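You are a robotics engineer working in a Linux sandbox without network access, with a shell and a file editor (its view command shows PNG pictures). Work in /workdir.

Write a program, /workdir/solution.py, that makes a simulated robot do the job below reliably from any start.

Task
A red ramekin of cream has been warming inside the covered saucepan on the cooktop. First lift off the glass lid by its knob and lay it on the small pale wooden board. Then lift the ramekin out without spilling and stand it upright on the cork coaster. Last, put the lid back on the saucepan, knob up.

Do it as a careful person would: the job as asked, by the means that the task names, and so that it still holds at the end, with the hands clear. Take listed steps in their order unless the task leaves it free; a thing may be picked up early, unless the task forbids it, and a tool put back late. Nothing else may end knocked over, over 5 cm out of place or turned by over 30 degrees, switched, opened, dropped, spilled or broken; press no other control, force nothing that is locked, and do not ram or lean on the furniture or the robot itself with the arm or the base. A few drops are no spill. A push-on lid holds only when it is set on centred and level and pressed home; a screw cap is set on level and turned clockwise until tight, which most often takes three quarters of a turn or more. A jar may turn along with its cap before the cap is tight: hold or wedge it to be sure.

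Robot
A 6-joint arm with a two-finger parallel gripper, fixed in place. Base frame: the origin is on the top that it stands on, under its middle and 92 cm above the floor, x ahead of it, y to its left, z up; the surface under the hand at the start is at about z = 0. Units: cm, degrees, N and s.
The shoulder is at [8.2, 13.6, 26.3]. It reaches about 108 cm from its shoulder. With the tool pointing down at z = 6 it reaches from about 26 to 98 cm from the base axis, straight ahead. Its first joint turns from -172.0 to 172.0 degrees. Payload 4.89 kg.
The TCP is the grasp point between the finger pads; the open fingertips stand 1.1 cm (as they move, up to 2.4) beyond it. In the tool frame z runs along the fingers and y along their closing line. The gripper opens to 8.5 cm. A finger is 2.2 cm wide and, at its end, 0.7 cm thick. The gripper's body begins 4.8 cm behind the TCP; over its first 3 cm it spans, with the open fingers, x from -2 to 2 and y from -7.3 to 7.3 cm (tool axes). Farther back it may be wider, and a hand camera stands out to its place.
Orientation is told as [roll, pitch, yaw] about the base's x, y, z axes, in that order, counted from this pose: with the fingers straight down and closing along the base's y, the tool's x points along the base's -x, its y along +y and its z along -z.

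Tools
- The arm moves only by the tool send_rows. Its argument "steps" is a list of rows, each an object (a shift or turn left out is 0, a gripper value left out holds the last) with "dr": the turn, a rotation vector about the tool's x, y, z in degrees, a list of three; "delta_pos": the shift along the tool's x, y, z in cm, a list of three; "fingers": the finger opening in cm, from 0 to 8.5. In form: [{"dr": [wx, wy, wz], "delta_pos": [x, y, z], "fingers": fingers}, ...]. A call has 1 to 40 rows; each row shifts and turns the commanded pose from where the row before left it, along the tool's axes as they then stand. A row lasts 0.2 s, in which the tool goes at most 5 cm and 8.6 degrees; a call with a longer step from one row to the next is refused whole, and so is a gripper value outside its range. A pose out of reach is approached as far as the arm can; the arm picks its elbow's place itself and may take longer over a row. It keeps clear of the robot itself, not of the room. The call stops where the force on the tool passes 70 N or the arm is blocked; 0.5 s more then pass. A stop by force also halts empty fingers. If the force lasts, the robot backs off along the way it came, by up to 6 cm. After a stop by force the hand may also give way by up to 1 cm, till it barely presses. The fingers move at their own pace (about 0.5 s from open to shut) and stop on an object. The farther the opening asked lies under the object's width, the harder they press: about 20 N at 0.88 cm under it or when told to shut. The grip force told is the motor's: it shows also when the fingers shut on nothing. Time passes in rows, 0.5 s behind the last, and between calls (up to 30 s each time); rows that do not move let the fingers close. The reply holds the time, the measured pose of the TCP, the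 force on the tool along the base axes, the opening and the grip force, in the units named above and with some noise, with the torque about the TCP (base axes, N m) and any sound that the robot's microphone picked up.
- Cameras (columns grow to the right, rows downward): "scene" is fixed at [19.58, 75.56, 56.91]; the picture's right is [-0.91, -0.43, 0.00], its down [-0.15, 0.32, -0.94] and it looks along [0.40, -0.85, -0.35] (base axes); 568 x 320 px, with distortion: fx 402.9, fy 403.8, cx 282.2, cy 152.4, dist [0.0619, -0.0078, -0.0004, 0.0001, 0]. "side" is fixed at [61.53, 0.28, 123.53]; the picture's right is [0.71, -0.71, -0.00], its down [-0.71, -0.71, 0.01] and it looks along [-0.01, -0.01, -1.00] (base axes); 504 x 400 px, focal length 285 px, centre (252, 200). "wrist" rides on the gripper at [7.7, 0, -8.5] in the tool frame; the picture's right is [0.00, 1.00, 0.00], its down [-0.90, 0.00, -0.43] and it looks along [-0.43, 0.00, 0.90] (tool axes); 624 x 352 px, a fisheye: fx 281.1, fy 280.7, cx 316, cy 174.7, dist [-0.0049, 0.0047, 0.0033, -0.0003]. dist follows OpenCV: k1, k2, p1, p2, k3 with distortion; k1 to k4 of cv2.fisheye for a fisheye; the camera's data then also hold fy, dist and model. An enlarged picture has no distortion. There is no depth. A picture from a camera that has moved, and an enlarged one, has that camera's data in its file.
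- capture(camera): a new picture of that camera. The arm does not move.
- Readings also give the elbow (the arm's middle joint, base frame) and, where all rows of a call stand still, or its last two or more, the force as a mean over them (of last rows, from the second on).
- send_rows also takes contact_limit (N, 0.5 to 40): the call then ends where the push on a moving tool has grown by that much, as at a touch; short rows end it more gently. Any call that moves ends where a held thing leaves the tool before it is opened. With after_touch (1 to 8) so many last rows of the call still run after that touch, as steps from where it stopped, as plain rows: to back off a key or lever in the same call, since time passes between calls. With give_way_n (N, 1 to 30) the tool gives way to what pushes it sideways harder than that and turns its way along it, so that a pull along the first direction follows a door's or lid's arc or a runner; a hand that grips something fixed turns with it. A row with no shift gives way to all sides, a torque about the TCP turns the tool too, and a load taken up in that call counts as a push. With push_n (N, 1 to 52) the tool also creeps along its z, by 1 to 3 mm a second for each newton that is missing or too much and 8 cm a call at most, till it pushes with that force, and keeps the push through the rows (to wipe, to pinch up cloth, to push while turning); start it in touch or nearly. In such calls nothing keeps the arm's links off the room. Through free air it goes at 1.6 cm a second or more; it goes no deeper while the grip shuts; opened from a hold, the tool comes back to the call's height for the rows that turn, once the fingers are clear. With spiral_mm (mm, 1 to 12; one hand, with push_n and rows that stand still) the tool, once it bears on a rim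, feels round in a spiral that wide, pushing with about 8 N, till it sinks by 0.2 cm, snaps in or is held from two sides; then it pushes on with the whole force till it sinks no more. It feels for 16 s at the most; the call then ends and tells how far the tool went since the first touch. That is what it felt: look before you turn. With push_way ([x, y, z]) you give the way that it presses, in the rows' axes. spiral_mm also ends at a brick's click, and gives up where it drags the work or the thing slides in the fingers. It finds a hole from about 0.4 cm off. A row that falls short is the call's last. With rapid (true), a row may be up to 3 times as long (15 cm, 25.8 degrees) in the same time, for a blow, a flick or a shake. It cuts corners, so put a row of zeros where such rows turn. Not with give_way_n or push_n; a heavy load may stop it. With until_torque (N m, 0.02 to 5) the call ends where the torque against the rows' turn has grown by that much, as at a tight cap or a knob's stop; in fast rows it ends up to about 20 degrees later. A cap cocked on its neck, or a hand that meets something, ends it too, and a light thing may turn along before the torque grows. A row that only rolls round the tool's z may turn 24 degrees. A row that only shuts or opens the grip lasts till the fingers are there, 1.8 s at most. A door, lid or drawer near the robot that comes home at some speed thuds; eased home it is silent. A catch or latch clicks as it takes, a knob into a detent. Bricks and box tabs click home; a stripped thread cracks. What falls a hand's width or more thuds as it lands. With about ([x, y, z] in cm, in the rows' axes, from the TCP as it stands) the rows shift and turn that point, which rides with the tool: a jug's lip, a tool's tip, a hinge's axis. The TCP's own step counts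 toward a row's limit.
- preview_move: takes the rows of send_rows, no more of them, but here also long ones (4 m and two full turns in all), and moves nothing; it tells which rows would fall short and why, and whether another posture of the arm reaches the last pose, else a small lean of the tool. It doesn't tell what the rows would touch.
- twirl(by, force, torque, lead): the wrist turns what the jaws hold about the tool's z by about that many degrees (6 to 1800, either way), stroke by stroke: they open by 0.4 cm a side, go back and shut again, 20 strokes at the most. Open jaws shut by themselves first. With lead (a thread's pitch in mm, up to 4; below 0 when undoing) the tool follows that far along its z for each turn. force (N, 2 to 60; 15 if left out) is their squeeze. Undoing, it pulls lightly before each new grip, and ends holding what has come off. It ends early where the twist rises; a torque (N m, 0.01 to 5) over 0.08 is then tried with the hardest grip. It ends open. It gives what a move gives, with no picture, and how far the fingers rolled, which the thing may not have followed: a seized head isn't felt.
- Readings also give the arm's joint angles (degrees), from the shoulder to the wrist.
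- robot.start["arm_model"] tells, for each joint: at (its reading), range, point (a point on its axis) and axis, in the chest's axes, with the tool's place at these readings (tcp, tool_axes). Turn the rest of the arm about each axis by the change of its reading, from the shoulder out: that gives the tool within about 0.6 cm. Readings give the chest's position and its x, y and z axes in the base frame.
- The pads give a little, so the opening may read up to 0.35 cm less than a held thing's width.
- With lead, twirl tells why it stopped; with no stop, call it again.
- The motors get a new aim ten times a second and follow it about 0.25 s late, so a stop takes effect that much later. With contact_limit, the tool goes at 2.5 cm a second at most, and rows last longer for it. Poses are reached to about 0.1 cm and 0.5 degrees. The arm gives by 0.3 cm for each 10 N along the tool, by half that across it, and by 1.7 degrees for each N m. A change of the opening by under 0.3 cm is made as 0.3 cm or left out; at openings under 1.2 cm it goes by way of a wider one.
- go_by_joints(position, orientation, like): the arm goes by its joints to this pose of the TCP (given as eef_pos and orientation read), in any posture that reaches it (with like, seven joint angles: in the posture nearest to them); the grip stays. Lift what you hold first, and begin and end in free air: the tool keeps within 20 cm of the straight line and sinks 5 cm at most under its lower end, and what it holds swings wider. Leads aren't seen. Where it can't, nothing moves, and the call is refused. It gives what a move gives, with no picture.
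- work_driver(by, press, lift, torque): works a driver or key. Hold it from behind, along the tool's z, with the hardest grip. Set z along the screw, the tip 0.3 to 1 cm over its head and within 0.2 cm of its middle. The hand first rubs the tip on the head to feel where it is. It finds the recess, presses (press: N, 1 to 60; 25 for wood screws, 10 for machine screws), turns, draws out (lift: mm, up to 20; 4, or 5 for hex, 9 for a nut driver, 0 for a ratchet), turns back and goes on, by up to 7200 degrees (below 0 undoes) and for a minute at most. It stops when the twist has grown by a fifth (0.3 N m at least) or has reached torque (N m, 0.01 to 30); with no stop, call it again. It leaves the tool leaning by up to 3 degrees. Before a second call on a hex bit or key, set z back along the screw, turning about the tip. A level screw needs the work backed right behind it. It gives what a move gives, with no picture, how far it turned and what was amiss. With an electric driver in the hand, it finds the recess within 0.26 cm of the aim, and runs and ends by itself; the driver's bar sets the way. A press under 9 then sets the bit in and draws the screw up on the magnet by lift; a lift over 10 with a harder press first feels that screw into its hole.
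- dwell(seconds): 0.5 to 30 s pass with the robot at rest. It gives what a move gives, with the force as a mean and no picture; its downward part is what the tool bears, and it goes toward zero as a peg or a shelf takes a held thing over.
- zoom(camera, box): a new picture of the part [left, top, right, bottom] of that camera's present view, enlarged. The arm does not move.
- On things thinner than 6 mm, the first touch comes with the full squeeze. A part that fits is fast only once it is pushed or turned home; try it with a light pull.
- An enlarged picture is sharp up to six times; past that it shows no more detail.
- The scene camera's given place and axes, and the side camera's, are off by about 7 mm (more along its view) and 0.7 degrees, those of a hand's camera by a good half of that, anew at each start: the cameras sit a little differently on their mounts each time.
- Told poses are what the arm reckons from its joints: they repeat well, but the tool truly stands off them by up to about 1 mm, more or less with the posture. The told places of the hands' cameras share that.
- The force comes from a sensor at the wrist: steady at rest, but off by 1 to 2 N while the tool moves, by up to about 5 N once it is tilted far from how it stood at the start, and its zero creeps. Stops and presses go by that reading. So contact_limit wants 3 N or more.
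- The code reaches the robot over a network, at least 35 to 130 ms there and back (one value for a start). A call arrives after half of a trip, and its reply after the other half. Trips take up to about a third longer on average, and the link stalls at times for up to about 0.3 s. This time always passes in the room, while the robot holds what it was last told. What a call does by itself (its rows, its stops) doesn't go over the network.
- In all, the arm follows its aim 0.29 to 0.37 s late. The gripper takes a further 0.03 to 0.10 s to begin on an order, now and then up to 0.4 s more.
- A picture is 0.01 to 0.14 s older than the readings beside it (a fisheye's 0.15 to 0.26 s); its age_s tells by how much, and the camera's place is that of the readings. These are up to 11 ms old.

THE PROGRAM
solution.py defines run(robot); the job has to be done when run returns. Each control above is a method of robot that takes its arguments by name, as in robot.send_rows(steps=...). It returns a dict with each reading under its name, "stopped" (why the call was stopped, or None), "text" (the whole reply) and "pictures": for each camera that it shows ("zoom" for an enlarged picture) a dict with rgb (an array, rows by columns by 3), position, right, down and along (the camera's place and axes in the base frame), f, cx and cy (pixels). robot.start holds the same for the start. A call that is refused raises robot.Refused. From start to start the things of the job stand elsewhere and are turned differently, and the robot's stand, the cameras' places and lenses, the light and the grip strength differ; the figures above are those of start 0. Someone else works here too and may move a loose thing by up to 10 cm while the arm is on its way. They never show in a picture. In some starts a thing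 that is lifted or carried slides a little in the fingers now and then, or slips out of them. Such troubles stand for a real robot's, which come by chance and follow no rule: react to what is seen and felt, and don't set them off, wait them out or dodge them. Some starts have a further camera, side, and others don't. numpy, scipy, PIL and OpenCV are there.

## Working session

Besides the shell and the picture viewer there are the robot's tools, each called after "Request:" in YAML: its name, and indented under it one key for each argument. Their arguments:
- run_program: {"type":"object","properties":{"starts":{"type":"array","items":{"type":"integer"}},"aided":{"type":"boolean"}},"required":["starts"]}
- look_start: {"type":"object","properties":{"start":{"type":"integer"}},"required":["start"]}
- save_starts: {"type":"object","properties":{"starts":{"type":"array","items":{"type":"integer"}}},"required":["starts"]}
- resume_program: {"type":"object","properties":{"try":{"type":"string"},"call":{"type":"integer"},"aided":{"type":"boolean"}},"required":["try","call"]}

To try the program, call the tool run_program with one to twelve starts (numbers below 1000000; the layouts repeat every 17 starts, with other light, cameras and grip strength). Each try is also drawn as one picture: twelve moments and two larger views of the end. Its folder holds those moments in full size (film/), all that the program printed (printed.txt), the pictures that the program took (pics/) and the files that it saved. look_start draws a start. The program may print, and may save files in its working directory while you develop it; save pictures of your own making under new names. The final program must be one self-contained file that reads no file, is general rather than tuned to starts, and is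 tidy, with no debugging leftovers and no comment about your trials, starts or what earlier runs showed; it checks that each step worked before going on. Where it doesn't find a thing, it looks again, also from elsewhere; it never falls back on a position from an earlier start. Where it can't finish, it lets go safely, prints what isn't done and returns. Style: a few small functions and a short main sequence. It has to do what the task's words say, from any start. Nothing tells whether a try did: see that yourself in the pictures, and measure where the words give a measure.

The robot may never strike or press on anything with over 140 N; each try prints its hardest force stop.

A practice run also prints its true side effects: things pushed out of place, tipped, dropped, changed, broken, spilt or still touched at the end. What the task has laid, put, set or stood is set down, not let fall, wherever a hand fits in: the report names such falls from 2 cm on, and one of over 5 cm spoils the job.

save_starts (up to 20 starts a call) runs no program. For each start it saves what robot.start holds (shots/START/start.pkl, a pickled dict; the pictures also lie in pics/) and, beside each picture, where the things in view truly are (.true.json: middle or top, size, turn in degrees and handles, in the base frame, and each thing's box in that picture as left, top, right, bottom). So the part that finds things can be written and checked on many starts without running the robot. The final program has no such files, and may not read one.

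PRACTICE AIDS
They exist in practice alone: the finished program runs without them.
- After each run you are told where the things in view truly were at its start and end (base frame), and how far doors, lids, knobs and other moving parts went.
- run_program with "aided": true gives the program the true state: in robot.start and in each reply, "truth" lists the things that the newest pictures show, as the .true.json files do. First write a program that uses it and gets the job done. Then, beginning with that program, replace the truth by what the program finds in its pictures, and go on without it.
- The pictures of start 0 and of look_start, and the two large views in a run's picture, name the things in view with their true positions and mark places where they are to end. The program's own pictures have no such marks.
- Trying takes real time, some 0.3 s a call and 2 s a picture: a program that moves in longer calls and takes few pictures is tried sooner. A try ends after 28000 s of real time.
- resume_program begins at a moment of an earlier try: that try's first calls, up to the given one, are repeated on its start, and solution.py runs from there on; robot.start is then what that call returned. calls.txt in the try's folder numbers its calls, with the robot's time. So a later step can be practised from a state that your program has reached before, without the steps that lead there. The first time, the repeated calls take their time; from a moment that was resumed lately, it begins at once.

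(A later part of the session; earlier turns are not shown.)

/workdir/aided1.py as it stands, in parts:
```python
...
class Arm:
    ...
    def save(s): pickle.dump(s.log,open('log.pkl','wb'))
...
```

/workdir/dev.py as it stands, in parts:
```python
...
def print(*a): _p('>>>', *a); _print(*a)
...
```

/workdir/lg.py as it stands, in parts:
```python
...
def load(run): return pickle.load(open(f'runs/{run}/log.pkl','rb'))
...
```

Request:
run_program:
  starts: [2001,3517,48210,77773,90412,123457,250019,333338,470001,612345,808080,999983]

```text
start 2001: the program ran to its end; ended at 176 s after 95 calls; force stops 0; side effects: none; picture: runs/030_start2001/film.png
truly, at the start (base frame, cm): saucepan lid middle [91.0, 20.7, 17.7], turned -45.0 degrees; wooden trivet middle [62.2, 2.4, 1.5], turned 102.0 degrees; ramekin middle [91.0, 20.7, 8.8], turned -45.0 degrees; cork coaster middle [45.2, -5.6, 0.4], turned 27.0 degrees; saucepan middle [96.9, 14.8, 11.1], turned -45.0 degrees
truly, at the end (base frame, cm): saucepan lid middle [91.0, 20.8, 17.7], turned -45.0 degrees; wooden trivet middle [62.2, 2.4, 1.5], turned 102.0 degrees; ramekin middle [45.2, -5.7, 2.9], turned -67.0 degrees; cork coaster middle [45.2, -5.6, 0.4], turned 27.0 degrees; saucepan middle [96.9, 14.8, 11.1], turned -45.0 degrees; microwave time dial middle [53.7, -25.6, 14.0], turned to 0.0 degrees (shut 0.0, open 240.0); microwave door middle [70.9, -11.4, 13.7], turned to 0.0 degrees (shut 0.0, open 95.0); microwave stop button middle [56.1, -24.6, 6.0], slid to -0.0 (shut 0.0, open 0.3); microwave start button middle [52.7, -28.0, 6.0], slid to -0.0 (shut 0.0, open 0.3); air fryer temperature dial middle [51.6, -45.5, 27.9], turned to 0.0 degrees (shut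 0.0, open 180.0); microwave middle [78.4, -26.1, 13.0], turned -135.0 degrees; air fryer time dial middle [45.5, -51.6, 27.9], turned to 0.0 degrees (shut 0.0, open 180.0)
truly, parts that move: microwave time dial turns from 0 (shut) to 240 (open) degrees: 0 at the start, 0 to 0 on the way, 0 at the end; microwave door turns from 0 (shut) to 95 (open) degrees: 0 at the start, 0 to 0 on the way, 0 at the end; microwave stop button slides from 0 (shut) to 3 (open) mm: -0 at the start, -0 to -0 on the way, -0 at the end; microwave start button slides from 0 (shut) to 3 (open) mm: -0 at the start, -0 to -0 on the way, -0 at the end; air fryer temperature dial turns from 0 (shut) to 180 (open) degrees: 0 at the start, 0 to 0 on the way, 0 at the end; air fryer time dial turns from 0 (shut) to 180 (open) degrees: 0 at the start, 0 to 0 on the way, 0 at the end; right cooktop dial turns from 0 (shut) to 150 (open) degrees: 0 at the start, 0 to 0 on the way, 0 at the end; left cooktop dial turns from 0 (shut) to 150 (open) degrees: 0 at the start, 0 to 0 on the way, 0 at the end
Done: lay the lid on the board.
Done: stand the ramekin on the coaster.
Done: put the lid back on the saucepan.

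start 3517: the program ran to its end; ended at 157 s after 71 calls; force stops 1, the hardest at 70 N; side effects: none; picture: runs/030_start3517/film.png
truly, at the start (base frame, cm): saucepan lid middle [91.0, 27.8, 17.7], turned -45.0 degrees; wooden trivet middle [57.3, 13.9, 1.5], turned -15.0 degrees; ramekin middle [91.0, 27.8, 8.8], turned -45.0 degrees; cork coaster middle [41.8, -22.0, 0.4], turned -134.0 degrees; saucepan middle [96.9, 21.9, 11.1], turned -45.0 degrees; air fryer temperature dial middle [51.6, -38.4, 27.9], turned to 0.0 degrees (shut 0.0, open 180.0); air fryer time dial middle [45.5, -44.5, 27.9], turned to 0.0 degrees (shut 0.0, open 180.0); microwave time dial middle [53.7, -18.5, 14.0], turned to 0.0 degrees (shut 0.0, open 240.0); air fryer middle [49.5, -42.4, 14.9], turned -135.0 degrees; microwave start button middle [52.7, -20.9, 6.0], slid to -0.0 (shut 0.0, open 0.3); air fryer basket middle [44.8, -37.7, 6.7], slid to 0.0 (shut 0.0, open 19.0); microwave middle [78.4, -19.0, 13.0], turned -135.0 degrees; microwave door middle [70.9, -4.3, 13.7], turned to 0.0 degrees (shut 0.0, open 95.0); wine glass middle [38.5, -56.2, 13.1], turned -45.0 degrees
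truly, at the end (base frame, cm): saucepan lid middle [57.4, 13.8, 5.9], turned -48.0 degrees; wooden trivet middle [57.3, 13.9, 1.5], turned -15.0 degrees; ramekin middle [90.9, 27.7, 8.8], turned -39.0 degrees; cork coaster middle [41.8, -22.0, 0.4], turned -134.0 degrees; saucepan middle [96.9, 21.9, 11.1], turned -45.0 degrees; microwave time dial middle [53.7, -18.5, 14.0], turned to 0.0 degrees (shut 0.0, open 240.0); microwave stop button middle [56.1, -17.5, 6.0], slid to -0.0 (shut 0.0, open 0.3); air fryer temperature dial middle [51.6, -38.4, 27.9], turned to 0.0 degrees (shut 0.0, open 180.0); microwave door middle [70.9, -4.3, 13.7], turned to 0.0 degrees (shut 0.0, open 95.0); microwave start button middle [52.7, -20.9, 6.0], slid to -0.0 (shut 0.0, open 0.3); air fryer time dial middle [45.5, -44.5, 27.9], turned to 0.0 degrees (shut 0.0, open 180.0); microwave middle [78.4, -19.0, 13.0], turned -135.0 degrees; air fryer middle [49.5, -42.4, 14.9], turned -135.0 degrees; air fryer basket middle [44.8, -37.7, 6.7], slid to 0.0 (shut 0.0, open 19.0)
truly, parts that move: air fryer temperature dial turns from 0 (shut) to 180 (open) degrees: 0 at the start, 0 to 0 on the way, 0 at the end; air fryer time dial turns from 0 (shut) to 180 (open) degrees: 0 at the start, 0 to 0 on the way, 0 at the end; microwave time dial turns from 0 (shut) to 240 (open) degrees: 0 at the start, 0 to 0 on the way, 0 at the end; microwave start button slides from 0 (shut) to 3 (open) mm: -0 at the start, -0 to -0 on the way, -0 at the end; air fryer basket slides from 0 (shut) to 190 (open) mm: 0 at the start, 0 to 0 on the way, 0 at the end; microwave door turns from 0 (shut) to 95 (open) degrees: 0 at the start, 0 to 0 on the way, 0 at the end; microwave stop button slides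 from 0 (shut) to 3 (open) mm: -0 at the start, -0 to -0 on the way, -0 at the end; right cooktop dial turns from 0 (shut) to 150 (open) degrees: 0 at the start, 0 to 0 on the way, 0 at the end
Done: lay the lid on the board.
Stopped: the arm was stopped in row 11: the force on the tool passed its limit at 70 N (the readings are from after the stop); the commanded pose is now the measured one. Not done: stand the ramekin on the coaster; put the lid back on the saucepan.

start 48210: the program ran to its end; ended at 196 s after 106 calls; force stops 0; side effects: none; picture: runs/030_start48210/film.png
truly, at the start (base frame, cm): saucepan lid middle [91.0, 27.8, 17.7], turned -45.0 degrees; wooden trivet middle [57.3, 14.0, 1.5], turned -15.0 degrees; ramekin middle [91.0, 27.8, 8.8], turned -45.0 degrees; cork coaster middle [41.8, -22.0, 0.4], turned -134.0 degrees; saucepan middle [96.9, 22.0, 11.1], turned -45.0 degrees
truly, at the end (base frame, cm): saucepan lid middle [90.9, 27.8, 17.7], turned -45.0 degrees; wooden trivet middle [57.4, 13.9, 1.5], turned -15.0 degrees; ramekin middle [41.3, -22.0, 2.9], turned -113.0 degrees; cork coaster middle [41.8, -22.0, 0.4], turned -134.0 degrees; saucepan middle [96.9, 22.0, 11.1], turned -45.0 degrees; microwave time dial middle [53.7, -18.5, 14.0], turned to 0.0 degrees (shut 0.0, open 240.0); microwave stop button middle [56.1, -17.5, 6.0], slid to -0.0 (shut 0.0, open 0.3); microwave door middle [70.9, -4.3, 13.7], turned to 0.0 degrees (shut 0.0, open 95.0); air fryer temperature dial middle [51.6, -38.4, 27.9], turned to 0.0 degrees (shut 0.0, open 180.0); microwave start button middle [52.7, -20.9, 6.0], slid to -0.0 (shut 0.0, open 0.3); air fryer time dial middle [45.5, -44.5, 27.9], turned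 to 0.0 degrees (shut 0.0, open 180.0); microwave middle [78.4, -19.0, 13.0], turned -135.0 degrees; air fryer middle [49.5, -42.4, 14.9], turned -135.0 degrees; air fryer basket middle [44.8, -37.7, 6.7], slid to 0.0 (shut 0.0, open 19.0); drinking glass middle [58.5, -47.8, 47.9], turned -145.0 degrees
truly, parts that move: microwave time dial turns from 0 (shut) to 240 (open) degrees: 0 at the start, 0 to 0 on the way, 0 at the end; microwave stop button slides from 0 (shut) to 3 (open) mm: -0 at the start, -0 to -0 on the way, -0 at the end; air fryer temperature dial turns from 0 (shut) to 180 (open) degrees: 0 at the start, 0 to 0 on the way, 0 at the end; microwave door turns from 0 (shut) to 95 (open) degrees: 0 at the start, 0 to 0 on the way, 0 at the end; microwave start button slides from 0 (shut) to 3 (open) mm: -0 at the start, -0 to -0 on the way, -0 at the end; air fryer time dial turns from 0 (shut) to 180 (open) degrees: 0 at the start, 0 to 0 on the way, 0 at the end; air fryer basket slides from 0 (shut) to 190 (open) mm: 0 at the start, 0 to 0 on the way, 0 at the end; right cooktop dial turns from 0 (shut) to 150 (open) degrees: 0 at the start, 0 to 0 on the way, 0 at the end
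Done: lay the lid on the board.
Done: stand the ramekin on the coaster.
Setback: the lid slipped out of the fingers.
Done: put the lid back on the saucepan.

start 77773: the program ran to its end; ended at 181 s after 95 calls; force stops 0; side effects: none; picture: runs/030_start77773/film.png
truly, at the start (base frame, cm): saucepan lid middle [91.0, 27.8, 17.7], turned -45.0 degrees; wooden trivet middle [57.3, 13.9, 1.5], turned -15.0 degrees; ramekin middle [91.0, 27.8, 8.8], turned -45.0 degrees; cork coaster middle [41.8, -22.0, 0.4], turned -134.0 degrees; saucepan middle [96.9, 21.9, 11.1], turned -45.0 degrees; microwave door middle [70.9, -4.3, 13.7], turned to 0.0 degrees (shut 0.0, open 95.0); right cooktop dial middle [73.7, 32.4, 5.5], turned to 0.0 degrees (shut 0.0, open 150.0); microwave time dial middle [53.7, -18.5, 14.0], turned to 0.0 degrees (shut 0.0, open 240.0)
truly, at the end (base frame, cm): saucepan lid middle [90.9, 27.9, 17.7], turned -45.0 degrees; wooden trivet middle [57.3, 13.9, 1.5], turned -15.0 degrees; ramekin middle [41.7, -21.6, 2.9], turned -114.0 degrees; cork coaster middle [41.8, -22.0, 0.4], turned -134.0 degrees; saucepan middle [96.9, 21.9, 11.1], turned -45.0 degrees; microwave time dial middle [53.7, -18.5, 14.0], turned to 0.0 degrees (shut 0.0, open 240.0); microwave stop button middle [56.1, -17.5, 6.0], slid to -0.0 (shut 0.0, open 0.3); microwave door middle [70.9, -4.3, 13.7], turned to 0.0 degrees (shut 0.0, open 95.0); air fryer temperature dial middle [51.6, -38.4, 27.9], turned to 0.0 degrees (shut 0.0, open 180.0); microwave start button middle [52.7, -20.9, 6.0], slid to -0.0 (shut 0.0, open 0.3); air fryer time dial middle [45.5, -44.5, 27.9], turned to 0.0 degrees (shut 0.0, open 180.0); microwave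 middle [78.4, -19.0, 13.0], turned -135.0 degrees; air fryer middle [49.5, -42.4, 14.9], turned -135.0 degrees; air fryer basket middle [44.8, -37.7, 6.7], slid to 0.0 (shut 0.0, open 19.0)
truly, parts that move: microwave door turns from 0 (shut) to 95 (open) degrees: 0 at the start, 0 to 0 on the way, 0 at the end; right cooktop dial turns from 0 (shut) to 150 (open) degrees: 0 at the start, 0 to 0 on the way, 0 at the end; microwave time dial turns from 0 (shut) to 240 (open) degrees: 0 at the start, 0 to 0 on the way, 0 at the end; microwave stop button slides from 0 (shut) to 3 (open) mm: -0 at the start, -0 to -0 on the way, -0 at the end; air fryer temperature dial turns from 0 (shut) to 180 (open) degrees: 0 at the start, 0 to 0 on the way, 0 at the end; microwave start button slides from 0 (shut) to 3 (open) mm: -0 at the start, -0 to -0 on the way, -0 at the end; air fryer time dial turns from 0 (shut) to 180 (open) degrees: 0 at the start, 0 to 0 on the way, 0 at the end; air fryer basket slides from 0 (shut) to 190 (open) mm: 0 at the start, 0 to 0 on the way, 0 at the end
Done: lay the lid on the board.
Done: stand the ramekin on the coaster.
Done: put the lid back on the saucepan.

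start 90412: the program ran to its end; ended at 178 s after 95 calls; force stops 0; side effects: none; picture: runs/030_start90412/film.png
truly, at the start (base frame, cm): saucepan lid middle [98.1, 13.7, 17.7], turned -45.0 degrees; wooden trivet middle [72.4, -3.5, 1.5], turned -122.0 degrees; ramekin middle [98.0, 13.7, 8.8], turned -45.0 degrees; cork coaster middle [33.4, -21.1, 0.4], turned 123.0 degrees; saucepan middle [103.9, 7.8, 11.1], turned -45.0 degrees
truly, at the end (base frame, cm): saucepan lid middle [98.1, 13.6, 17.7], turned -45.0 degrees; wooden trivet middle [72.4, -3.5, 1.5], turned -122.0 degrees; ramekin middle [33.2, -20.8, 2.9], turned -115.0 degrees; cork coaster middle [33.4, -21.1, 0.4], turned 123.0 degrees; saucepan middle [103.9, 7.8, 11.1], turned -45.0 degrees; microwave time dial middle [60.8, -32.6, 14.0], turned to 0.0 degrees (shut 0.0, open 240.0); microwave door middle [77.9, -18.5, 13.7], turned to 0.0 degrees (shut 0.0, open 95.0); microwave stop button middle [63.2, -31.6, 6.0], slid to -0.0 (shut 0.0, open 0.3); microwave start button middle [59.8, -35.0, 6.0], slid to -0.0 (shut 0.0, open 0.3)
truly, parts that move: microwave time dial turns from 0 (shut) to 240 (open) degrees: 0 at the start, 0 to 0 on the way, 0 at the end; microwave door turns from 0 (shut) to 95 (open) degrees: 0 at the start, 0 to 0 on the way, 0 at the end; microwave stop button slides from 0 (shut) to 3 (open) mm: -0 at the start, -0 to -0 on the way, -0 at the end; microwave start button slides from 0 (shut) to 3 (open) mm: -0 at the start, -0 to -0 on the way, -0 at the end; air fryer temperature dial turns from 0 (shut) to 180 (open) degrees: 0 at the start, 0 to 0 on the way, 0 at the end; right cooktop dial turns from 0 (shut) to 150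 (open) degrees: 0 at the start, 0 to 0 on the way, 0 at the end; left cooktop dial turns from 0 (shut) to 150 (open) degrees: 0 at the start, 0 to 0 on the way, 0 at the end; towel drawer slides from 0 (shut) to 410 (open) mm: 0 at the start, 0 to 0 on the way, 0 at the end
Done: lay the lid on the board.
Done: stand the ramekin on the coaster.
Done: put the lid back on the saucepan.

start 123457: the program ran to its end; ended at 211 s after 111 calls; force stops 0; side effects: none; picture: runs/030_start123457/film.png
truly, at the start (base frame, cm): saucepan lid middle [87.4, 24.3, 17.7], turned -45.0 degrees; wooden trivet middle [59.8, 5.5, 1.5], turned 118.0 degrees; ramekin middle [87.4, 24.3, 8.8], turned -45.0 degrees; cork coaster middle [36.2, -16.7, 0.4], turned 170.0 degrees; saucepan middle [93.3, 18.4, 11.1], turned -45.0 degrees
truly, at the end (base frame, cm): saucepan lid middle [87.5, 24.2, 17.7], turned -43.0 degrees; wooden trivet middle [59.8, 5.5, 1.5], turned 118.0 degrees; ramekin middle [36.0, -16.8, 2.9], turned -91.0 degrees; cork coaster middle [36.2, -16.7, 0.4], turned 170.0 degrees; saucepan middle [93.3, 18.4, 11.1], turned -45.0 degrees; microwave time dial middle [50.2, -22.0, 14.0], turned to 0.0 degrees (shut 0.0, open 240.0); microwave door middle [67.3, -7.9, 13.7], turned to 0.0 degrees (shut 0.0, open 95.0); microwave stop button middle [52.6, -21.0, 6.0], slid to -0.0 (shut 0.0, open 0.3); microwave start button middle [49.2, -24.4, 6.0], slid to -0.0 (shut 0.0, open 0.3); air fryer temperature dial middle [48.1, -41.9, 27.9], turned to 0.0 degrees (shut 0.0, open 180.0); microwave middle [74.9, -22.5, 13.0], turned -135.0 degrees; air fryer time dial middle [42.0, -48.0, 27.9], turned to 0.0 degrees (shut 0.0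, open 180.0); air fryer middle [46.0, -45.9, 14.9], turned -135.0 degrees; air fryer basket middle [41.2, -41.2, 6.7], slid to 0.0 (shut 0.0, open 19.0)
truly, parts that move: microwave time dial turns from 0 (shut) to 240 (open) degrees: 0 at the start, 0 to 0 on the way, 0 at the end; microwave door turns from 0 (shut) to 95 (open) degrees: 0 at the start, 0 to 0 on the way, 0 at the end; microwave stop button slides from 0 (shut) to 3 (open) mm: -0 at the start, -0 to -0 on the way, -0 at the end; microwave start button slides from 0 (shut) to 3 (open) mm: -0 at the start, -0 to -0 on the way, -0 at the end; air fryer temperature dial turns from 0 (shut) to 180 (open) degrees: 0 at the start, 0 to 0 on the way, 0 at the end; air fryer time dial turns from 0 (shut) to 180 (open) degrees: 0 at the start, 0 to 0 on the way, 0 at the end; air fryer basket slides from 0 (shut) to 190 (open) mm: 0 at the start, 0 to 0 on the way, 0 at the end; right cooktop dial turns from 0 (shut) to 150 (open) degrees: 0 at the start, 0 to 0 on the way, 0 at the end
Done: lay the lid on the board.
Setback: the ramekin slid in the fingers.
Done: stand the ramekin on the coaster.
Done: put the lid back on the saucepan.

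start 250019: the program ran to its end; ended at 191 s after 101 calls; force stops 0; side effects: none; picture: runs/030_start250019/film.png
truly, at the start (base frame, cm): saucepan lid middle [91.0, 20.8, 17.7], turned -45.0 degrees; wooden trivet middle [51.3, -10.7, 1.5], turned -168.0 degrees; ramekin middle [91.0, 20.8, 8.8], turned -45.0 degrees; cork coaster middle [33.8, -26.9, 0.4], turned 179.0 degrees; saucepan middle [96.9, 14.9, 11.1], turned -45.0 degrees; microwave door middle [70.9, -11.4, 13.7], turned to 0.0 degrees (shut 0.0, open 95.0); microwave time dial middle [53.7, -25.6, 14.0], turned to 0.0 degrees (shut 0.0, open 240.0); microwave stop button middle [56.1, -24.5, 6.0], slid to -0.0 (shut 0.0, open 0.3); microwave start button middle [52.7, -27.9, 6.0], slid to -0.0 (shut 0.0, open 0.3)
truly, at the end (base frame, cm): saucepan lid middle [91.0, 20.7, 17.8], turned -49.0 degrees; wooden trivet middle [51.3, -10.7, 1.5], turned -168.0 degrees; ramekin middle [33.7, -26.9, 2.9], turned -96.0 degrees; cork coaster middle [33.8, -26.9, 0.4], turned 179.0 degrees; saucepan middle [96.9, 14.9, 11.1], turned -45.0 degrees; microwave time dial middle [53.7, -25.6, 14.0], turned to 0.0 degrees (shut 0.0, open 240.0); microwave door middle [70.9, -11.4, 13.7], turned to 0.0 degrees (shut 0.0, open 95.0); microwave stop button middle [56.1, -24.5, 6.0], slid to -0.0 (shut 0.0, open 0.3); microwave start button middle [52.7, -27.9, 6.0], slid to -0.0 (shut 0.0, open 0.3); air fryer temperature dial middle [51.6, -45.5, 27.9], turned to 0.0 degrees (shut 0.0, open 180.0); microwave middle [78.4, -26.1, 13.0], turned -135.0 degrees; air fryer time dial middle [45.5, -51.6, 27.9], turned to 0.0 degrees (shut 0.0, open 180.0)
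truly, parts that move: microwave door turns from 0 (shut) to 95 (open) degrees: 0 at the start, 0 to 0 on the way, 0 at the end; microwave time dial turns from 0 (shut) to 240 (open) degrees: 0 at the start, 0 to 0 on the way, 0 at the end; microwave stop button slides from 0 (shut) to 3 (open) mm: -0 at the start, -0 to -0 on the way, -0 at the end; microwave start button slides from 0 (shut) to 3 (open) mm: -0 at the start, -0 to -0 on the way, -0 at the end; air fryer temperature dial turns from 0 (shut) to 180 (open) degrees: 0 at the start, 0 to 0 on the way, 0 at the end; air fryer time dial turns from 0 (shut) to 180 (open) degrees: 0 at the start, 0 to 0 on the way, 0 at the end; air fryer basket slides from 0 (shut) to 190 (open) mm: 0 at the start, 0 to 0 on the way, 0 at the end; right cooktop dial turns from 0 (shut) to 150 (open) degrees: 0 at the start, 0 to 0 on the way, 0 at the end
Done: lay the lid on the board.
Done: stand the ramekin on the coaster.
Done: put the lid back on the saucepan.

start 333338: the program ran to its end; ended at 191 s after 101 calls; force stops 0; side effects: none; picture: runs/030_start333338/film.png
truly, at the start (base frame, cm): saucepan lid middle [91.0, 20.7, 17.7], turned -45.0 degrees; wooden trivet middle [61.2, -0.1, 1.5], turned 142.0 degrees; ramekin middle [91.0, 20.7, 8.8], turned -45.0 degrees; cork coaster middle [36.2, -21.2, 0.4], turned 71.0 degrees; saucepan middle [96.9, 14.8, 11.1], turned -45.0 degrees
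truly, at the end (base frame, cm): saucepan lid middle [91.0, 20.7, 17.7], turned -45.0 degrees; wooden trivet middle [61.2, -0.1, 1.5], turned 142.0 degrees; ramekin middle [36.1, -21.2, 2.9], turned -94.0 degrees; cork coaster middle [36.2, -21.2, 0.4], turned 71.0 degrees; saucepan middle [96.9, 14.8, 11.1], turned -45.0 degrees; microwave time dial middle [53.7, -25.6, 14.0], turned to 0.0 degrees (shut 0.0, open 240.0); microwave door middle [70.9, -11.4, 13.7], turned to 0.0 degrees (shut 0.0, open 95.0); microwave stop button middle [56.1, -24.6, 6.0], slid to -0.0 (shut 0.0, open 0.3); microwave start button middle [52.7, -28.0, 6.0], slid to -0.0 (shut 0.0, open 0.3); air fryer temperature dial middle [51.6, -45.5, 27.9], turned to 0.0 degrees (shut 0.0, open 180.0); microwave middle [78.4, -26.1, 13.0], turned -135.0 degrees; air fryer time dial middle [45.5, -51.6, 27.9], turned to 0.0 degrees (shut 0.0, open 180.0)
truly, parts that move: microwave time dial turns from 0 (shut) to 240 (open) degrees: 0 at the start, 0 to 0 on the way, 0 at the end; microwave door turns from 0 (shut) to 95 (open) degrees: 0 at the start, 0 to 0 on the way, 0 at the end; microwave stop button slides from 0 (shut) to 3 (open) mm: -0 at the start, -0 to -0 on the way, -0 at the end; microwave start button slides from 0 (shut) to 3 (open) mm: -0 at the start, -0 to -0 on the way, -0 at the end; air fryer temperature dial turns from 0 (shut) to 180 (open) degrees: 0 at the start, 0 to 0 on the way, 0 at the end; air fryer time dial turns from 0 (shut) to 180 (open) degrees: 0 at the start, 0 to 0 on the way, 0 at the end; air fryer basket slides from 0 (shut) to 190 (open) mm: 0 at the start, 0 to 0 on the way, 0 at the end; right cooktop dial turns from 0 (shut) to 150 (open) degrees: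 0 at the start, 0 to 0 on the way, 0 at the end
Done: lay the lid on the board.
Done: stand the ramekin on the coaster.
Done: put the lid back on the saucepan.

start 470001: the program ran to its end; ended at 129 s after 72 calls; force stops 0; side effects: none; picture: runs/030_start470001/film.png
truly, at the start (base frame, cm): saucepan lid middle [91.0, 20.8, 17.7], turned -45.0 degrees; wooden trivet middle [61.2, 0.0, 1.5], turned 142.0 degrees; ramekin middle [91.0, 20.8, 8.8], turned -45.0 degrees; cork coaster middle [36.2, -21.2, 0.4], turned 71.0 degrees; saucepan middle [96.9, 14.9, 11.1], turned -45.0 degrees; microwave door middle [70.9, -11.4, 13.7], turned to 0.0 degrees (shut 0.0, open 95.0); microwave time dial middle [53.7, -25.6, 14.0], turned to 0.0 degrees (shut 0.0, open 240.0); microwave stop button middle [56.1, -24.5, 6.0], slid to -0.0 (shut 0.0, open 0.3); microwave start button middle [52.7, -27.9, 6.0], slid to -0.0 (shut 0.0, open 0.3); microwave middle [78.4, -26.1, 13.0], turned -135.0 degrees; air fryer temperature dial middle [51.6, -45.5, 27.9], turned to 0.0 degrees (shut 0.0, open 180.0)
truly, at the end (base frame, cm): saucepan lid middle [61.2, -0.2, 5.9], turned -62.0 degrees; wooden trivet middle [61.2, 0.0, 1.5], turned 142.0 degrees; ramekin middle [92.8, 24.0, 8.8], turned -36.0 degrees; cork coaster middle [36.2, -21.2, 0.4], turned 71.0 degrees; saucepan middle [96.9, 14.9, 11.1], turned -45.0 degrees; microwave time dial middle [53.7, -25.6, 14.0], turned to 0.0 degrees (shut 0.0, open 240.0); microwave door middle [70.9, -11.4, 13.7], turned to 0.0 degrees (shut 0.0, open 95.0); microwave stop button middle [56.1, -24.5, 6.0], slid to -0.0 (shut 0.0, open 0.3); microwave start button middle [52.7, -27.9, 6.0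], slid to -0.0 (shut 0.0, open 0.3); air fryer temperature dial middle [51.6, -45.5, 27.9], turned to 0.0 degrees (shut 0.0, open 180.0); microwave middle [78.4, -26.1, 13.0], turned -135.0 degrees; air fryer time dial middle [45.5, -51.6, 27.9], turned to 0.0 degrees (shut 0.0, open 180.0)
truly, parts that move: microwave door turns from 0 (shut) to 95 (open) degrees: 0 at the start, 0 to 0 on the way, 0 at the end; microwave time dial turns from 0 (shut) to 240 (open) degrees: 0 at the start, 0 to 0 on the way, 0 at the end; microwave stop button slides from 0 (shut) to 3 (open) mm: -0 at the start, -0 to -0 on the way, -0 at the end; microwave start button slides from 0 (shut) to 3 (open) mm: -0 at the start, -0 to -0 on the way, -0 at the end; air fryer temperature dial turns from 0 (shut) to 180 (open) degrees: 0 at the start, 0 to 0 on the way, 0 at the end; air fryer time dial turns from 0 (shut) to 180 (open) degrees: 0 at the start, 0 to 0 on the way, 0 at the end; air fryer basket slides from 0 (shut) to 190 (open) mm: 0 at the start, 0 to 0 on the way, 0 at the end; right cooktop dial turns from 0 (shut) to 150 (open) degrees: 0 at the start, 0 to 0 on the way, 0 at the end
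Done: lay the lid on the board.
Setback: the ramekin slipped out of the fingers.
Setback: the ramekin slipped out of the fingers.
Stopped: the arm was stopped in row 3: the held thing left the tool; the commanded pose is now the measured one. Not done: stand the ramekin on the coaster; put the lid back on the saucepan.

start 612345: the program ran to its end; ended at 185 s after 101 calls; force stops 0; side effects: none; picture: runs/030_start612345/film.png
truly, at the start (base frame, cm): saucepan lid middle [87.4, 24.3, 17.7], turned -45.0 degrees; wooden trivet middle [65.1, 2.1, 1.5], turned 46.0 degrees; ramekin middle [87.4, 24.3, 8.8], turned -45.0 degrees; cork coaster middle [41.7, -7.1, 0.4], turned -8.0 degrees; saucepan middle [93.3, 18.4, 11.1], turned -45.0 degrees; microwave door middle [67.3, -7.9, 13.7], turned to 0.0 degrees (shut 0.0, open 95.0); microwave time dial middle [50.2, -22.0, 14.0], turned to 0.0 degrees (shut 0.0, open 240.0); right cooktop dial middle [70.2, 28.9, 5.5], turned to 0.0 degrees (shut 0.0, open 150.0); microwave stop button middle [52.6, -21.0, 6.0], slid to -0.0 (shut 0.0, open 0.3)
truly, at the end (base frame, cm): saucepan lid middle [87.4, 24.4, 17.7], turned -45.0 degrees; wooden trivet middle [65.1, 2.1, 1.5], turned 46.0 degrees; ramekin middle [41.8, -7.0, 2.9], turned -73.0 degrees; cork coaster middle [41.7, -7.1, 0.4], turned -8.0 degrees; saucepan middle [93.3, 18.4, 11.1], turned -45.0 degrees; microwave time dial middle [50.2, -22.0, 14.0], turned to 0.0 degrees (shut 0.0, open 240.0); microwave door middle [67.3, -7.9, 13.7], turned to 0.0 degrees (shut 0.0, open 95.0); microwave stop button middle [52.6, -21.0, 6.0], slid to -0.0 (shut 0.0, open 0.3); microwave start button middle [49.2, -24.4, 6.0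], slid to -0.0 (shut 0.0, open 0.3); air fryer temperature dial middle [48.1, -41.9, 27.9], turned to 0.0 degrees (shut 0.0, open 180.0); microwave middle [74.9, -22.5, 13.0], turned -135.0 degrees; air fryer time dial middle [42.0, -48.0, 27.9], turned to 0.0 degrees (shut 0.0, open 180.0); air fryer middle [46.0, -45.9, 14.9], turned -135.0 degrees; air fryer basket middle [41.2, -41.2, 6.7], slid to 0.0 (shut 0.0, open 19.0)
truly, parts that move: microwave door turns from 0 (shut) to 95 (open) degrees: 0 at the start, 0 to 0 on the way, 0 at the end; microwave time dial turns from 0 (shut) to 240 (open) degrees: 0 at the start, 0 to 0 on the way, 0 at the end; right cooktop dial turns from 0 (shut) to 150 (open) degrees: 0 at the start, 0 to 0 on the way, 0 at the end; microwave stop button slides from 0 (shut) to 3 (open) mm: -0 at the start, -0 to -0 on the way, -0 at the end; microwave start button slides from 0 (shut) to 3 (open) mm: -0 at the start, -0 to -0 on the way, -0 at the end; air fryer temperature dial turns from 0 (shut) to 180 (open) degrees: 0 at the start, 0 to 0 on the way, 0 at the end; air fryer time dial turns from 0 (shut) to 180 (open) degrees: 0 at the start, 0 to 0 on the way, 0 at the end; air fryer basket slides from 0 (shut) to 190 (open) mm: 0 at the start, 0 to 0 on the way, 0 at the end
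Done: lay the lid on the board.
Done: stand the ramekin on the coaster.
Done: put the lid back on the saucepan.

start 808080: the program ran to its end; ended at 179 s after 95 calls; force stops 0; side effects: none; picture: runs/030_start808080/film.png
truly, at the start (base frame, cm): saucepan lid middle [91.0, 20.8, 17.7], turned -45.0 degrees; wooden trivet middle [61.2, 0.0, 1.5], turned 142.0 degrees; ramekin middle [91.0, 20.8, 8.8], turned -45.0 degrees; cork coaster middle [36.2, -21.2, 0.4], turned 71.0 degrees; saucepan middle [96.9, 14.9, 11.1], turned -45.0 degrees; microwave door middle [70.9, -11.4, 13.7], turned to 0.0 degrees (shut 0.0, open 95.0); microwave time dial middle [53.7, -25.6, 14.0], turned to 0.0 degrees (shut 0.0, open 240.0); microwave stop button middle [56.1, -24.5, 6.0], slid to -0.0 (shut 0.0, open 0.3); microwave start button middle [52.7, -27.9, 6.0], slid to -0.0 (shut 0.0, open 0.3)
truly, at the end (base frame, cm): saucepan lid middle [91.0, 20.7, 17.7], turned -46.0 degrees; wooden trivet middle [61.2, 0.0, 1.5], turned 142.0 degrees; ramekin middle [36.2, -21.1, 2.9], turned -94.0 degrees; cork coaster middle [36.2, -21.2, 0.4], turned 71.0 degrees; saucepan middle [96.9, 14.9, 11.1], turned -45.0 degrees; microwave time dial middle [53.7, -25.6, 14.0], turned to 0.0 degrees (shut 0.0, open 240.0); microwave door middle [70.9, -11.4, 13.7], turned to 0.0 degrees (shut 0.0, open 95.0); microwave stop button middle [56.1, -24.5, 6.0], slid to -0.0 (shut 0.0, open 0.3); microwave start button middle [52.7, -27.9, 6.0], slid to -0.0 (shut 0.0, open 0.3); air fryer temperature dial middle [51.6, -45.5, 27.9], turned to 0.0 degrees (shut 0.0, open 180.0); microwave middle [78.4, -26.1, 13.0], turned -135.0 degrees; air fryer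 time dial middle [45.5, -51.6, 27.9], turned to 0.0 degrees (shut 0.0, open 180.0)
truly, parts that move: microwave door turns from 0 (shut) to 95 (open) degrees: 0 at the start, 0 to 0 on the way, 0 at the end; microwave time dial turns from 0 (shut) to 240 (open) degrees: 0 at the start, 0 to 0 on the way, 0 at the end; microwave stop button slides from 0 (shut) to 3 (open) mm: -0 at the start, -0 to -0 on the way, -0 at the end; microwave start button slides from 0 (shut) to 3 (open) mm: -0 at the start, -0 to -0 on the way, -0 at the end; air fryer temperature dial turns from 0 (shut) to 180 (open) degrees: 0 at the start, 0 to 0 on the way, 0 at the end; air fryer time dial turns from 0 (shut) to 180 (open) degrees: 0 at the start, 0 to 0 on the way, 0 at the end; air fryer basket slides from 0 (shut) to 190 (open) mm: 0 at the start, 0 to 0 on the way, 0 at the end; right cooktop dial turns from 0 (shut) to 150 (open) degrees: 0 at the start, 0 to 0 on the way, 0 at the end
Done: lay the lid on the board.
Done: stand the ramekin on the coaster.
Done: put the lid back on the saucepan.

start 999983: the program ran to its end; ended at 184 s after 95 calls; force stops 0; side effects: none; picture: runs/030_start999983/film.png
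truly, at the start (base frame, cm): saucepan lid middle [91.0, 20.7, 17.7], turned -45.0 degrees; wooden trivet middle [55.3, -2.4, 1.5], turned 96.0 degrees; ramekin middle [91.0, 20.7, 8.8], turned -45.0 degrees; cork coaster middle [43.0, -21.2, 0.4], turned 22.0 degrees; saucepan middle [96.9, 14.8, 11.1], turned -45.0 degrees; right cooktop dial middle [73.7, 25.3, 5.5], turned to 0.0 degrees (shut 0.0, open 150.0)
truly, at the end (base frame, cm): saucepan lid middle [90.9, 20.7, 17.8], turned -46.0 degrees; wooden trivet middle [55.3, -2.4, 1.5], turned 96.0 degrees; ramekin middle [42.7, -21.2, 2.9], turned -88.0 degrees; cork coaster middle [43.0, -21.2, 0.4], turned 22.0 degrees; saucepan middle [96.9, 14.8, 11.1], turned -45.0 degrees; microwave time dial middle [53.7, -25.6, 14.0], turned to 0.0 degrees (shut 0.0, open 240.0); microwave door middle [70.9, -11.4, 13.7], turned to 0.0 degrees (shut 0.0, open 95.0); microwave stop button middle [56.1, -24.6, 6.0], slid to -0.0 (shut 0.0, open 0.3); microwave start button middle [52.7, -28.0, 6.0], slid to -0.0 (shut 0.0, open 0.3); air fryer temperature dial middle [51.6, -45.5, 27.9], turned to 0.0 degrees (shut 0.0, open 180.0); microwave middle [78.4, -26.1, 13.0], turned -135.0 degrees; air fryer time dial middle [45.5, -51.6, 27.9], turned to 0.0 degrees (shut 0.0, open 180.0)
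truly, parts that move: right cooktop dial turns from 0 (shut) to 150 (open) degrees: 0 at the start, 0 to 0 on the way, 0 at the end; microwave time dial turns from 0 (shut) to 240 (open) degrees: 0 at the start, 0 to 0 on the way, 0 at the end; microwave door turns from 0 (shut) to 95 (open) degrees: 0 at the start, 0 to 0 on the way, 0 at the end; microwave stop button slides from 0 (shut) to 3 (open) mm: -0 at the start, -0 to -0 on the way, -0 at the end; microwave start button slides from 0 (shut) to 3 (open) mm: -0 at the start, -0 to -0 on the way, -0 at the end; air fryer temperature dial turns from 0 (shut) to 180 (open) degrees: 0 at the start, 0 to 0 on the way, 0 at the end; air fryer time dial turns from 0 (shut) to 180 (open) degrees: 0 at the start, 0 to 0 on the way, 0 at the end; air fryer basket slides from 0 (shut) to 190 (open) mm: 0 at the start, 0 to 0 on the way, 0 at the end
Done: lay the lid on the board.
Done: stand the ramekin on the coaster.
Done: put the lid back on the saucepan.
```

View /workdir/runs/030_start3517/film.png

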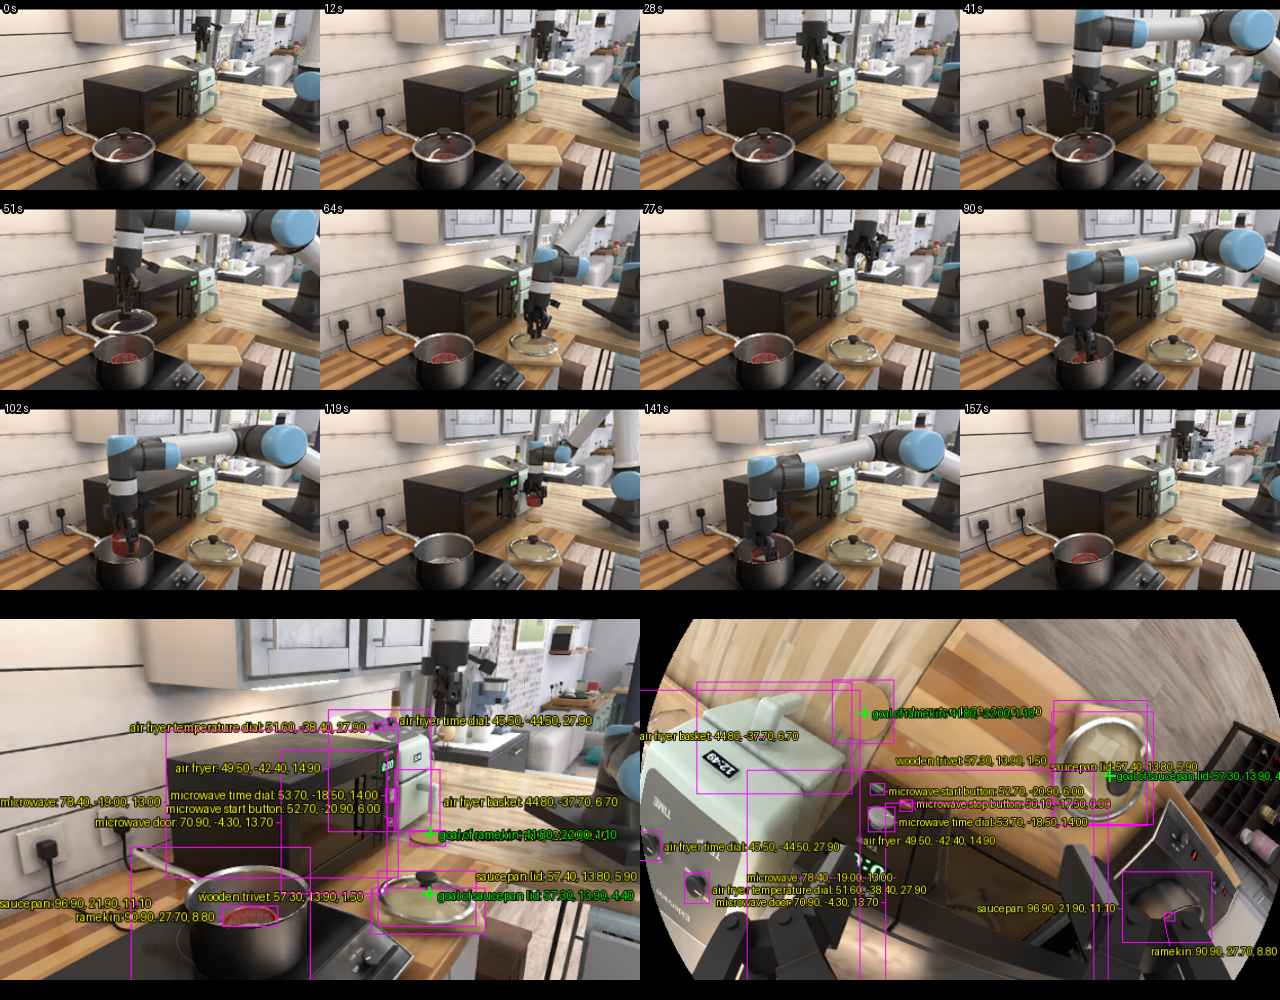

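```bash
cd /workdir && cat > tl.py <<'E'
import sys,json,os,numpy as np
np.set_printoptions(suppress=True,linewidth=200)
d=sys.argv[1]; a=int(sys.argv[2])
ps=sorted(f for f in os.listdir(d+'/pics') if f.endswith('wrist.json'))[1:]
k=0
for l in open(d+'/calls.txt'):
    n=int(l.split()[0]); s=l.strip()
    if 'capture' in l:
        j=json.load(open(d+'/pics/'+ps[k])); 
        r,dn,al=[np.array(j[x]) for x in('right','down','along')]
        z=-0.43*dn+0.903*al; x=-0.903*dn-0.43*al
        s+=f" {ps[k][:3]} tcp {(np.array(j['position'])-7.7*x+8.5*z).round(1)} z {z.round(2)} yaw {np.degrees(np.arctan2(-r[0],r[1])):.0f}"; k+=1
    if n>=a: print(s)
E
python tl.py runs/030_start3517 36; python tl.py runs/030_start470001 42
```

```text
36 68.8 s send_rows
37 71.2 s send_rows
38 71.3 s capture 049 tcp [57.3 13.8 13.5] z [ 0.09  0.02 -1.  ] yaw 15
39 74.1 s send_rows
40 76.9 s send_rows
41 78.3 s send_rows
42 78.4 s capture 054 tcp [54.1 12.9 34.9] z [ 0.  0. -1.] yaw 15
43 79.6 s send_rows
44 84.2 s send_rows
45 84.3 s capture 058 tcp [86.  26.  34.9] z [-0.    0.01 -1.  ] yaw 18
46 87.8 s send_rows
47 87.9 s capture 060 tcp [90.2 27.5 19.5] z [ 0. -0. -1.] yaw 18
48 90.0 s send_rows
49 90.1 s capture 063 tcp [91.1 27.9 12.9] z [ 0.  0. -1.] yaw 18
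50 91.7 s send_rows
51 95.3 s send_rows
52 97.2 s send_rows
53 99.4 s send_rows
54 99.5 s capture 069 tcp [91.1 27.9 12.6] z [ 0.  0. -1.] yaw 18
55 102.3 s send_rows
56 105.5 s send_rows
57 112.9 s send_rows
58 113.0 s capture 075 tcp [ 43.6 -21.1  35.2] z [-0.01 -0.   -1.  ] yaw 23
59 115.8 s send_rows
60 115.9 s capture 077 tcp [ 42.2 -21.8  21.9] z [-0.03  0.01 -1.  ] yaw 24
61 119.1 s send_rows
62 121.5 s send_rows
63 124.7 s send_rows
64 132.3 s send_rows
65 135.2 s send_rows
66 140.8 s send_rows
67 143.6 s send_rows
68 144.8 s send_rows
69 147.0 s send_rows
70 150.3 s send_rows
71 156.6 s send_rows
42 71.8 s capture 054 tcp [57.9 -0.3 34.9] z [ 0.  0. -1.] yaw -0
43 72.9 s send_rows
44 77.6 s send_rows
45 77.6 s capture 058 tcp [87.7 19.8 34.9] z [ 0. -0. -1.] yaw 13
46 80.8 s send_rows
47 80.9 s capture 060 tcp [91.3 20.7 19.5] z [-0. -0. -1.] yaw 14
48 82.9 s send_rows
49 82.9 s capture 063 tcp [91.2 20.8 12.8] z [ 0.    0.01 -1.  ] yaw 13
50 84.5 s send_rows
51 88.1 s send_rows
52 89.8 s send_rows
53 91.9 s send_rows
54 92.0 s capture 069 tcp [91.3 20.7 12.6] z [ 0.01 -0.01 -1.  ] yaw 14
55 93.9 s send_rows
56 96.0 s send_rows
57 98.5 s send_rows
58 100.0 s send_rows
59 101.3 s send_rows
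60 101.4 s capture 077 tcp [87.8 19.9 34.9] z [ 0. -0. -1.] yaw 14
61 105.5 s send_rows
62 105.6 s capture 080 tcp [91.2 20.9 19.5] z [ 0.  0. -1.] yaw -36
63 107.7 s send_rows
64 107.7 s capture 082 tcp [91.1 20.9 12.9] z [ 0.  0. -1.] yaw -36
65 109.3 s send_rows
66 112.8 s send_rows
67 114.5 s send_rows
68 116.7 s send_rows
69 117.8 s send_rows
70 120.1 s send_rows
71 122.8 s send_rows
72 128.7 s send_rows
```

```bash
cd /workdir && for r in 029_start117 030_start48210 030_start77773; do echo $r; python tl.py runs/$r 54 | grep capture | head -4; done; python -c "
from PIL import Image
import glob
f=sorted(glob.glob('runs/030_start3517/film/*')); print(f)
ims=[Image.open(f'runs/030_start3517/pics/{n}_wrist.png') for n in ('008','075','077')]+[Image.open([x for x in f if 'scene' in x or True][9]).resize((624,352))]
W=Image.new('RGB',(1248,704))
for i,m in enumerate(ims): W.paste(m,((i%2)*624,(i//2)*352))
W.save('m1.png')"
```

```text
029_start117
54 94.1 s capture 069 tcp [90.7 27.8 12.6] z [ 0.  0. -1.] yaw 18
58 107.6 s capture 075 tcp [ 42.2 -23.6  35.1] z [ 0.01 -0.   -1.  ] yaw -62
60 110.4 s capture 077 tcp [ 41.3 -21.6  21.8] z [ 0.02  0.01 -1.  ] yaw -61
65 120.8 s capture 084 tcp [ 41.6 -21.9   8.3] z [ 0.01  0.07 -1.  ] yaw -62
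030_start48210
54 93.4 s capture 068 tcp [90.8 27.9 12.5] z [ 0. -0. -1.] yaw 18
58 106.5 s capture 074 tcp [ 42.4 -23.9  34.8] z [ 0.  0. -1.] yaw -62
60 109.2 s capture 076 tcp [ 41.1 -21.7  21.8] z [ 0.01  0.02 -1.  ] yaw -62
65 118.9 s capture 082 tcp [ 41.1 -21.8   7.4] z [-0.01 -0.03 -1.  ] yaw -62
030_start77773
54 95.7 s capture 069 tcp [91.  27.9 12.5] z [-0.01  0.   -1.  ] yaw 18
58 108.9 s capture 075 tcp [ 43.  -23.5  34.9] z [ 0. -0. -1.] yaw -56
60 111.5 s capture 077 tcp [ 41.6 -21.5  21.9] z [ 0.    0.02 -1.  ] yaw -57
65 121.5 s capture 084 tcp [ 41.8 -21.7   7.4] z [ 0.    0.02 -1.  ] yaw -56
['runs/030_start3517/film/00_0s.png', 'runs/030_start3517/film/01_12s.png', 'runs/030_start3517/film/02_28s.png', 'runs/030_start3517/film/03_41s.png', 'runs/030_start3517/film/04_51s.png', 'runs/030_start3517/film/05_64s.png', 'runs/030_start3517/film/06_77s.png', 'runs/030_start3517/film/07_90s.png', 'runs/030_start3517/film/08_102s.png', 'runs/030_start3517/film/09_119s.png', 'runs/030_start3517/film/10_141s.png', 'runs/030_start3517/film/11_157s.png']
```

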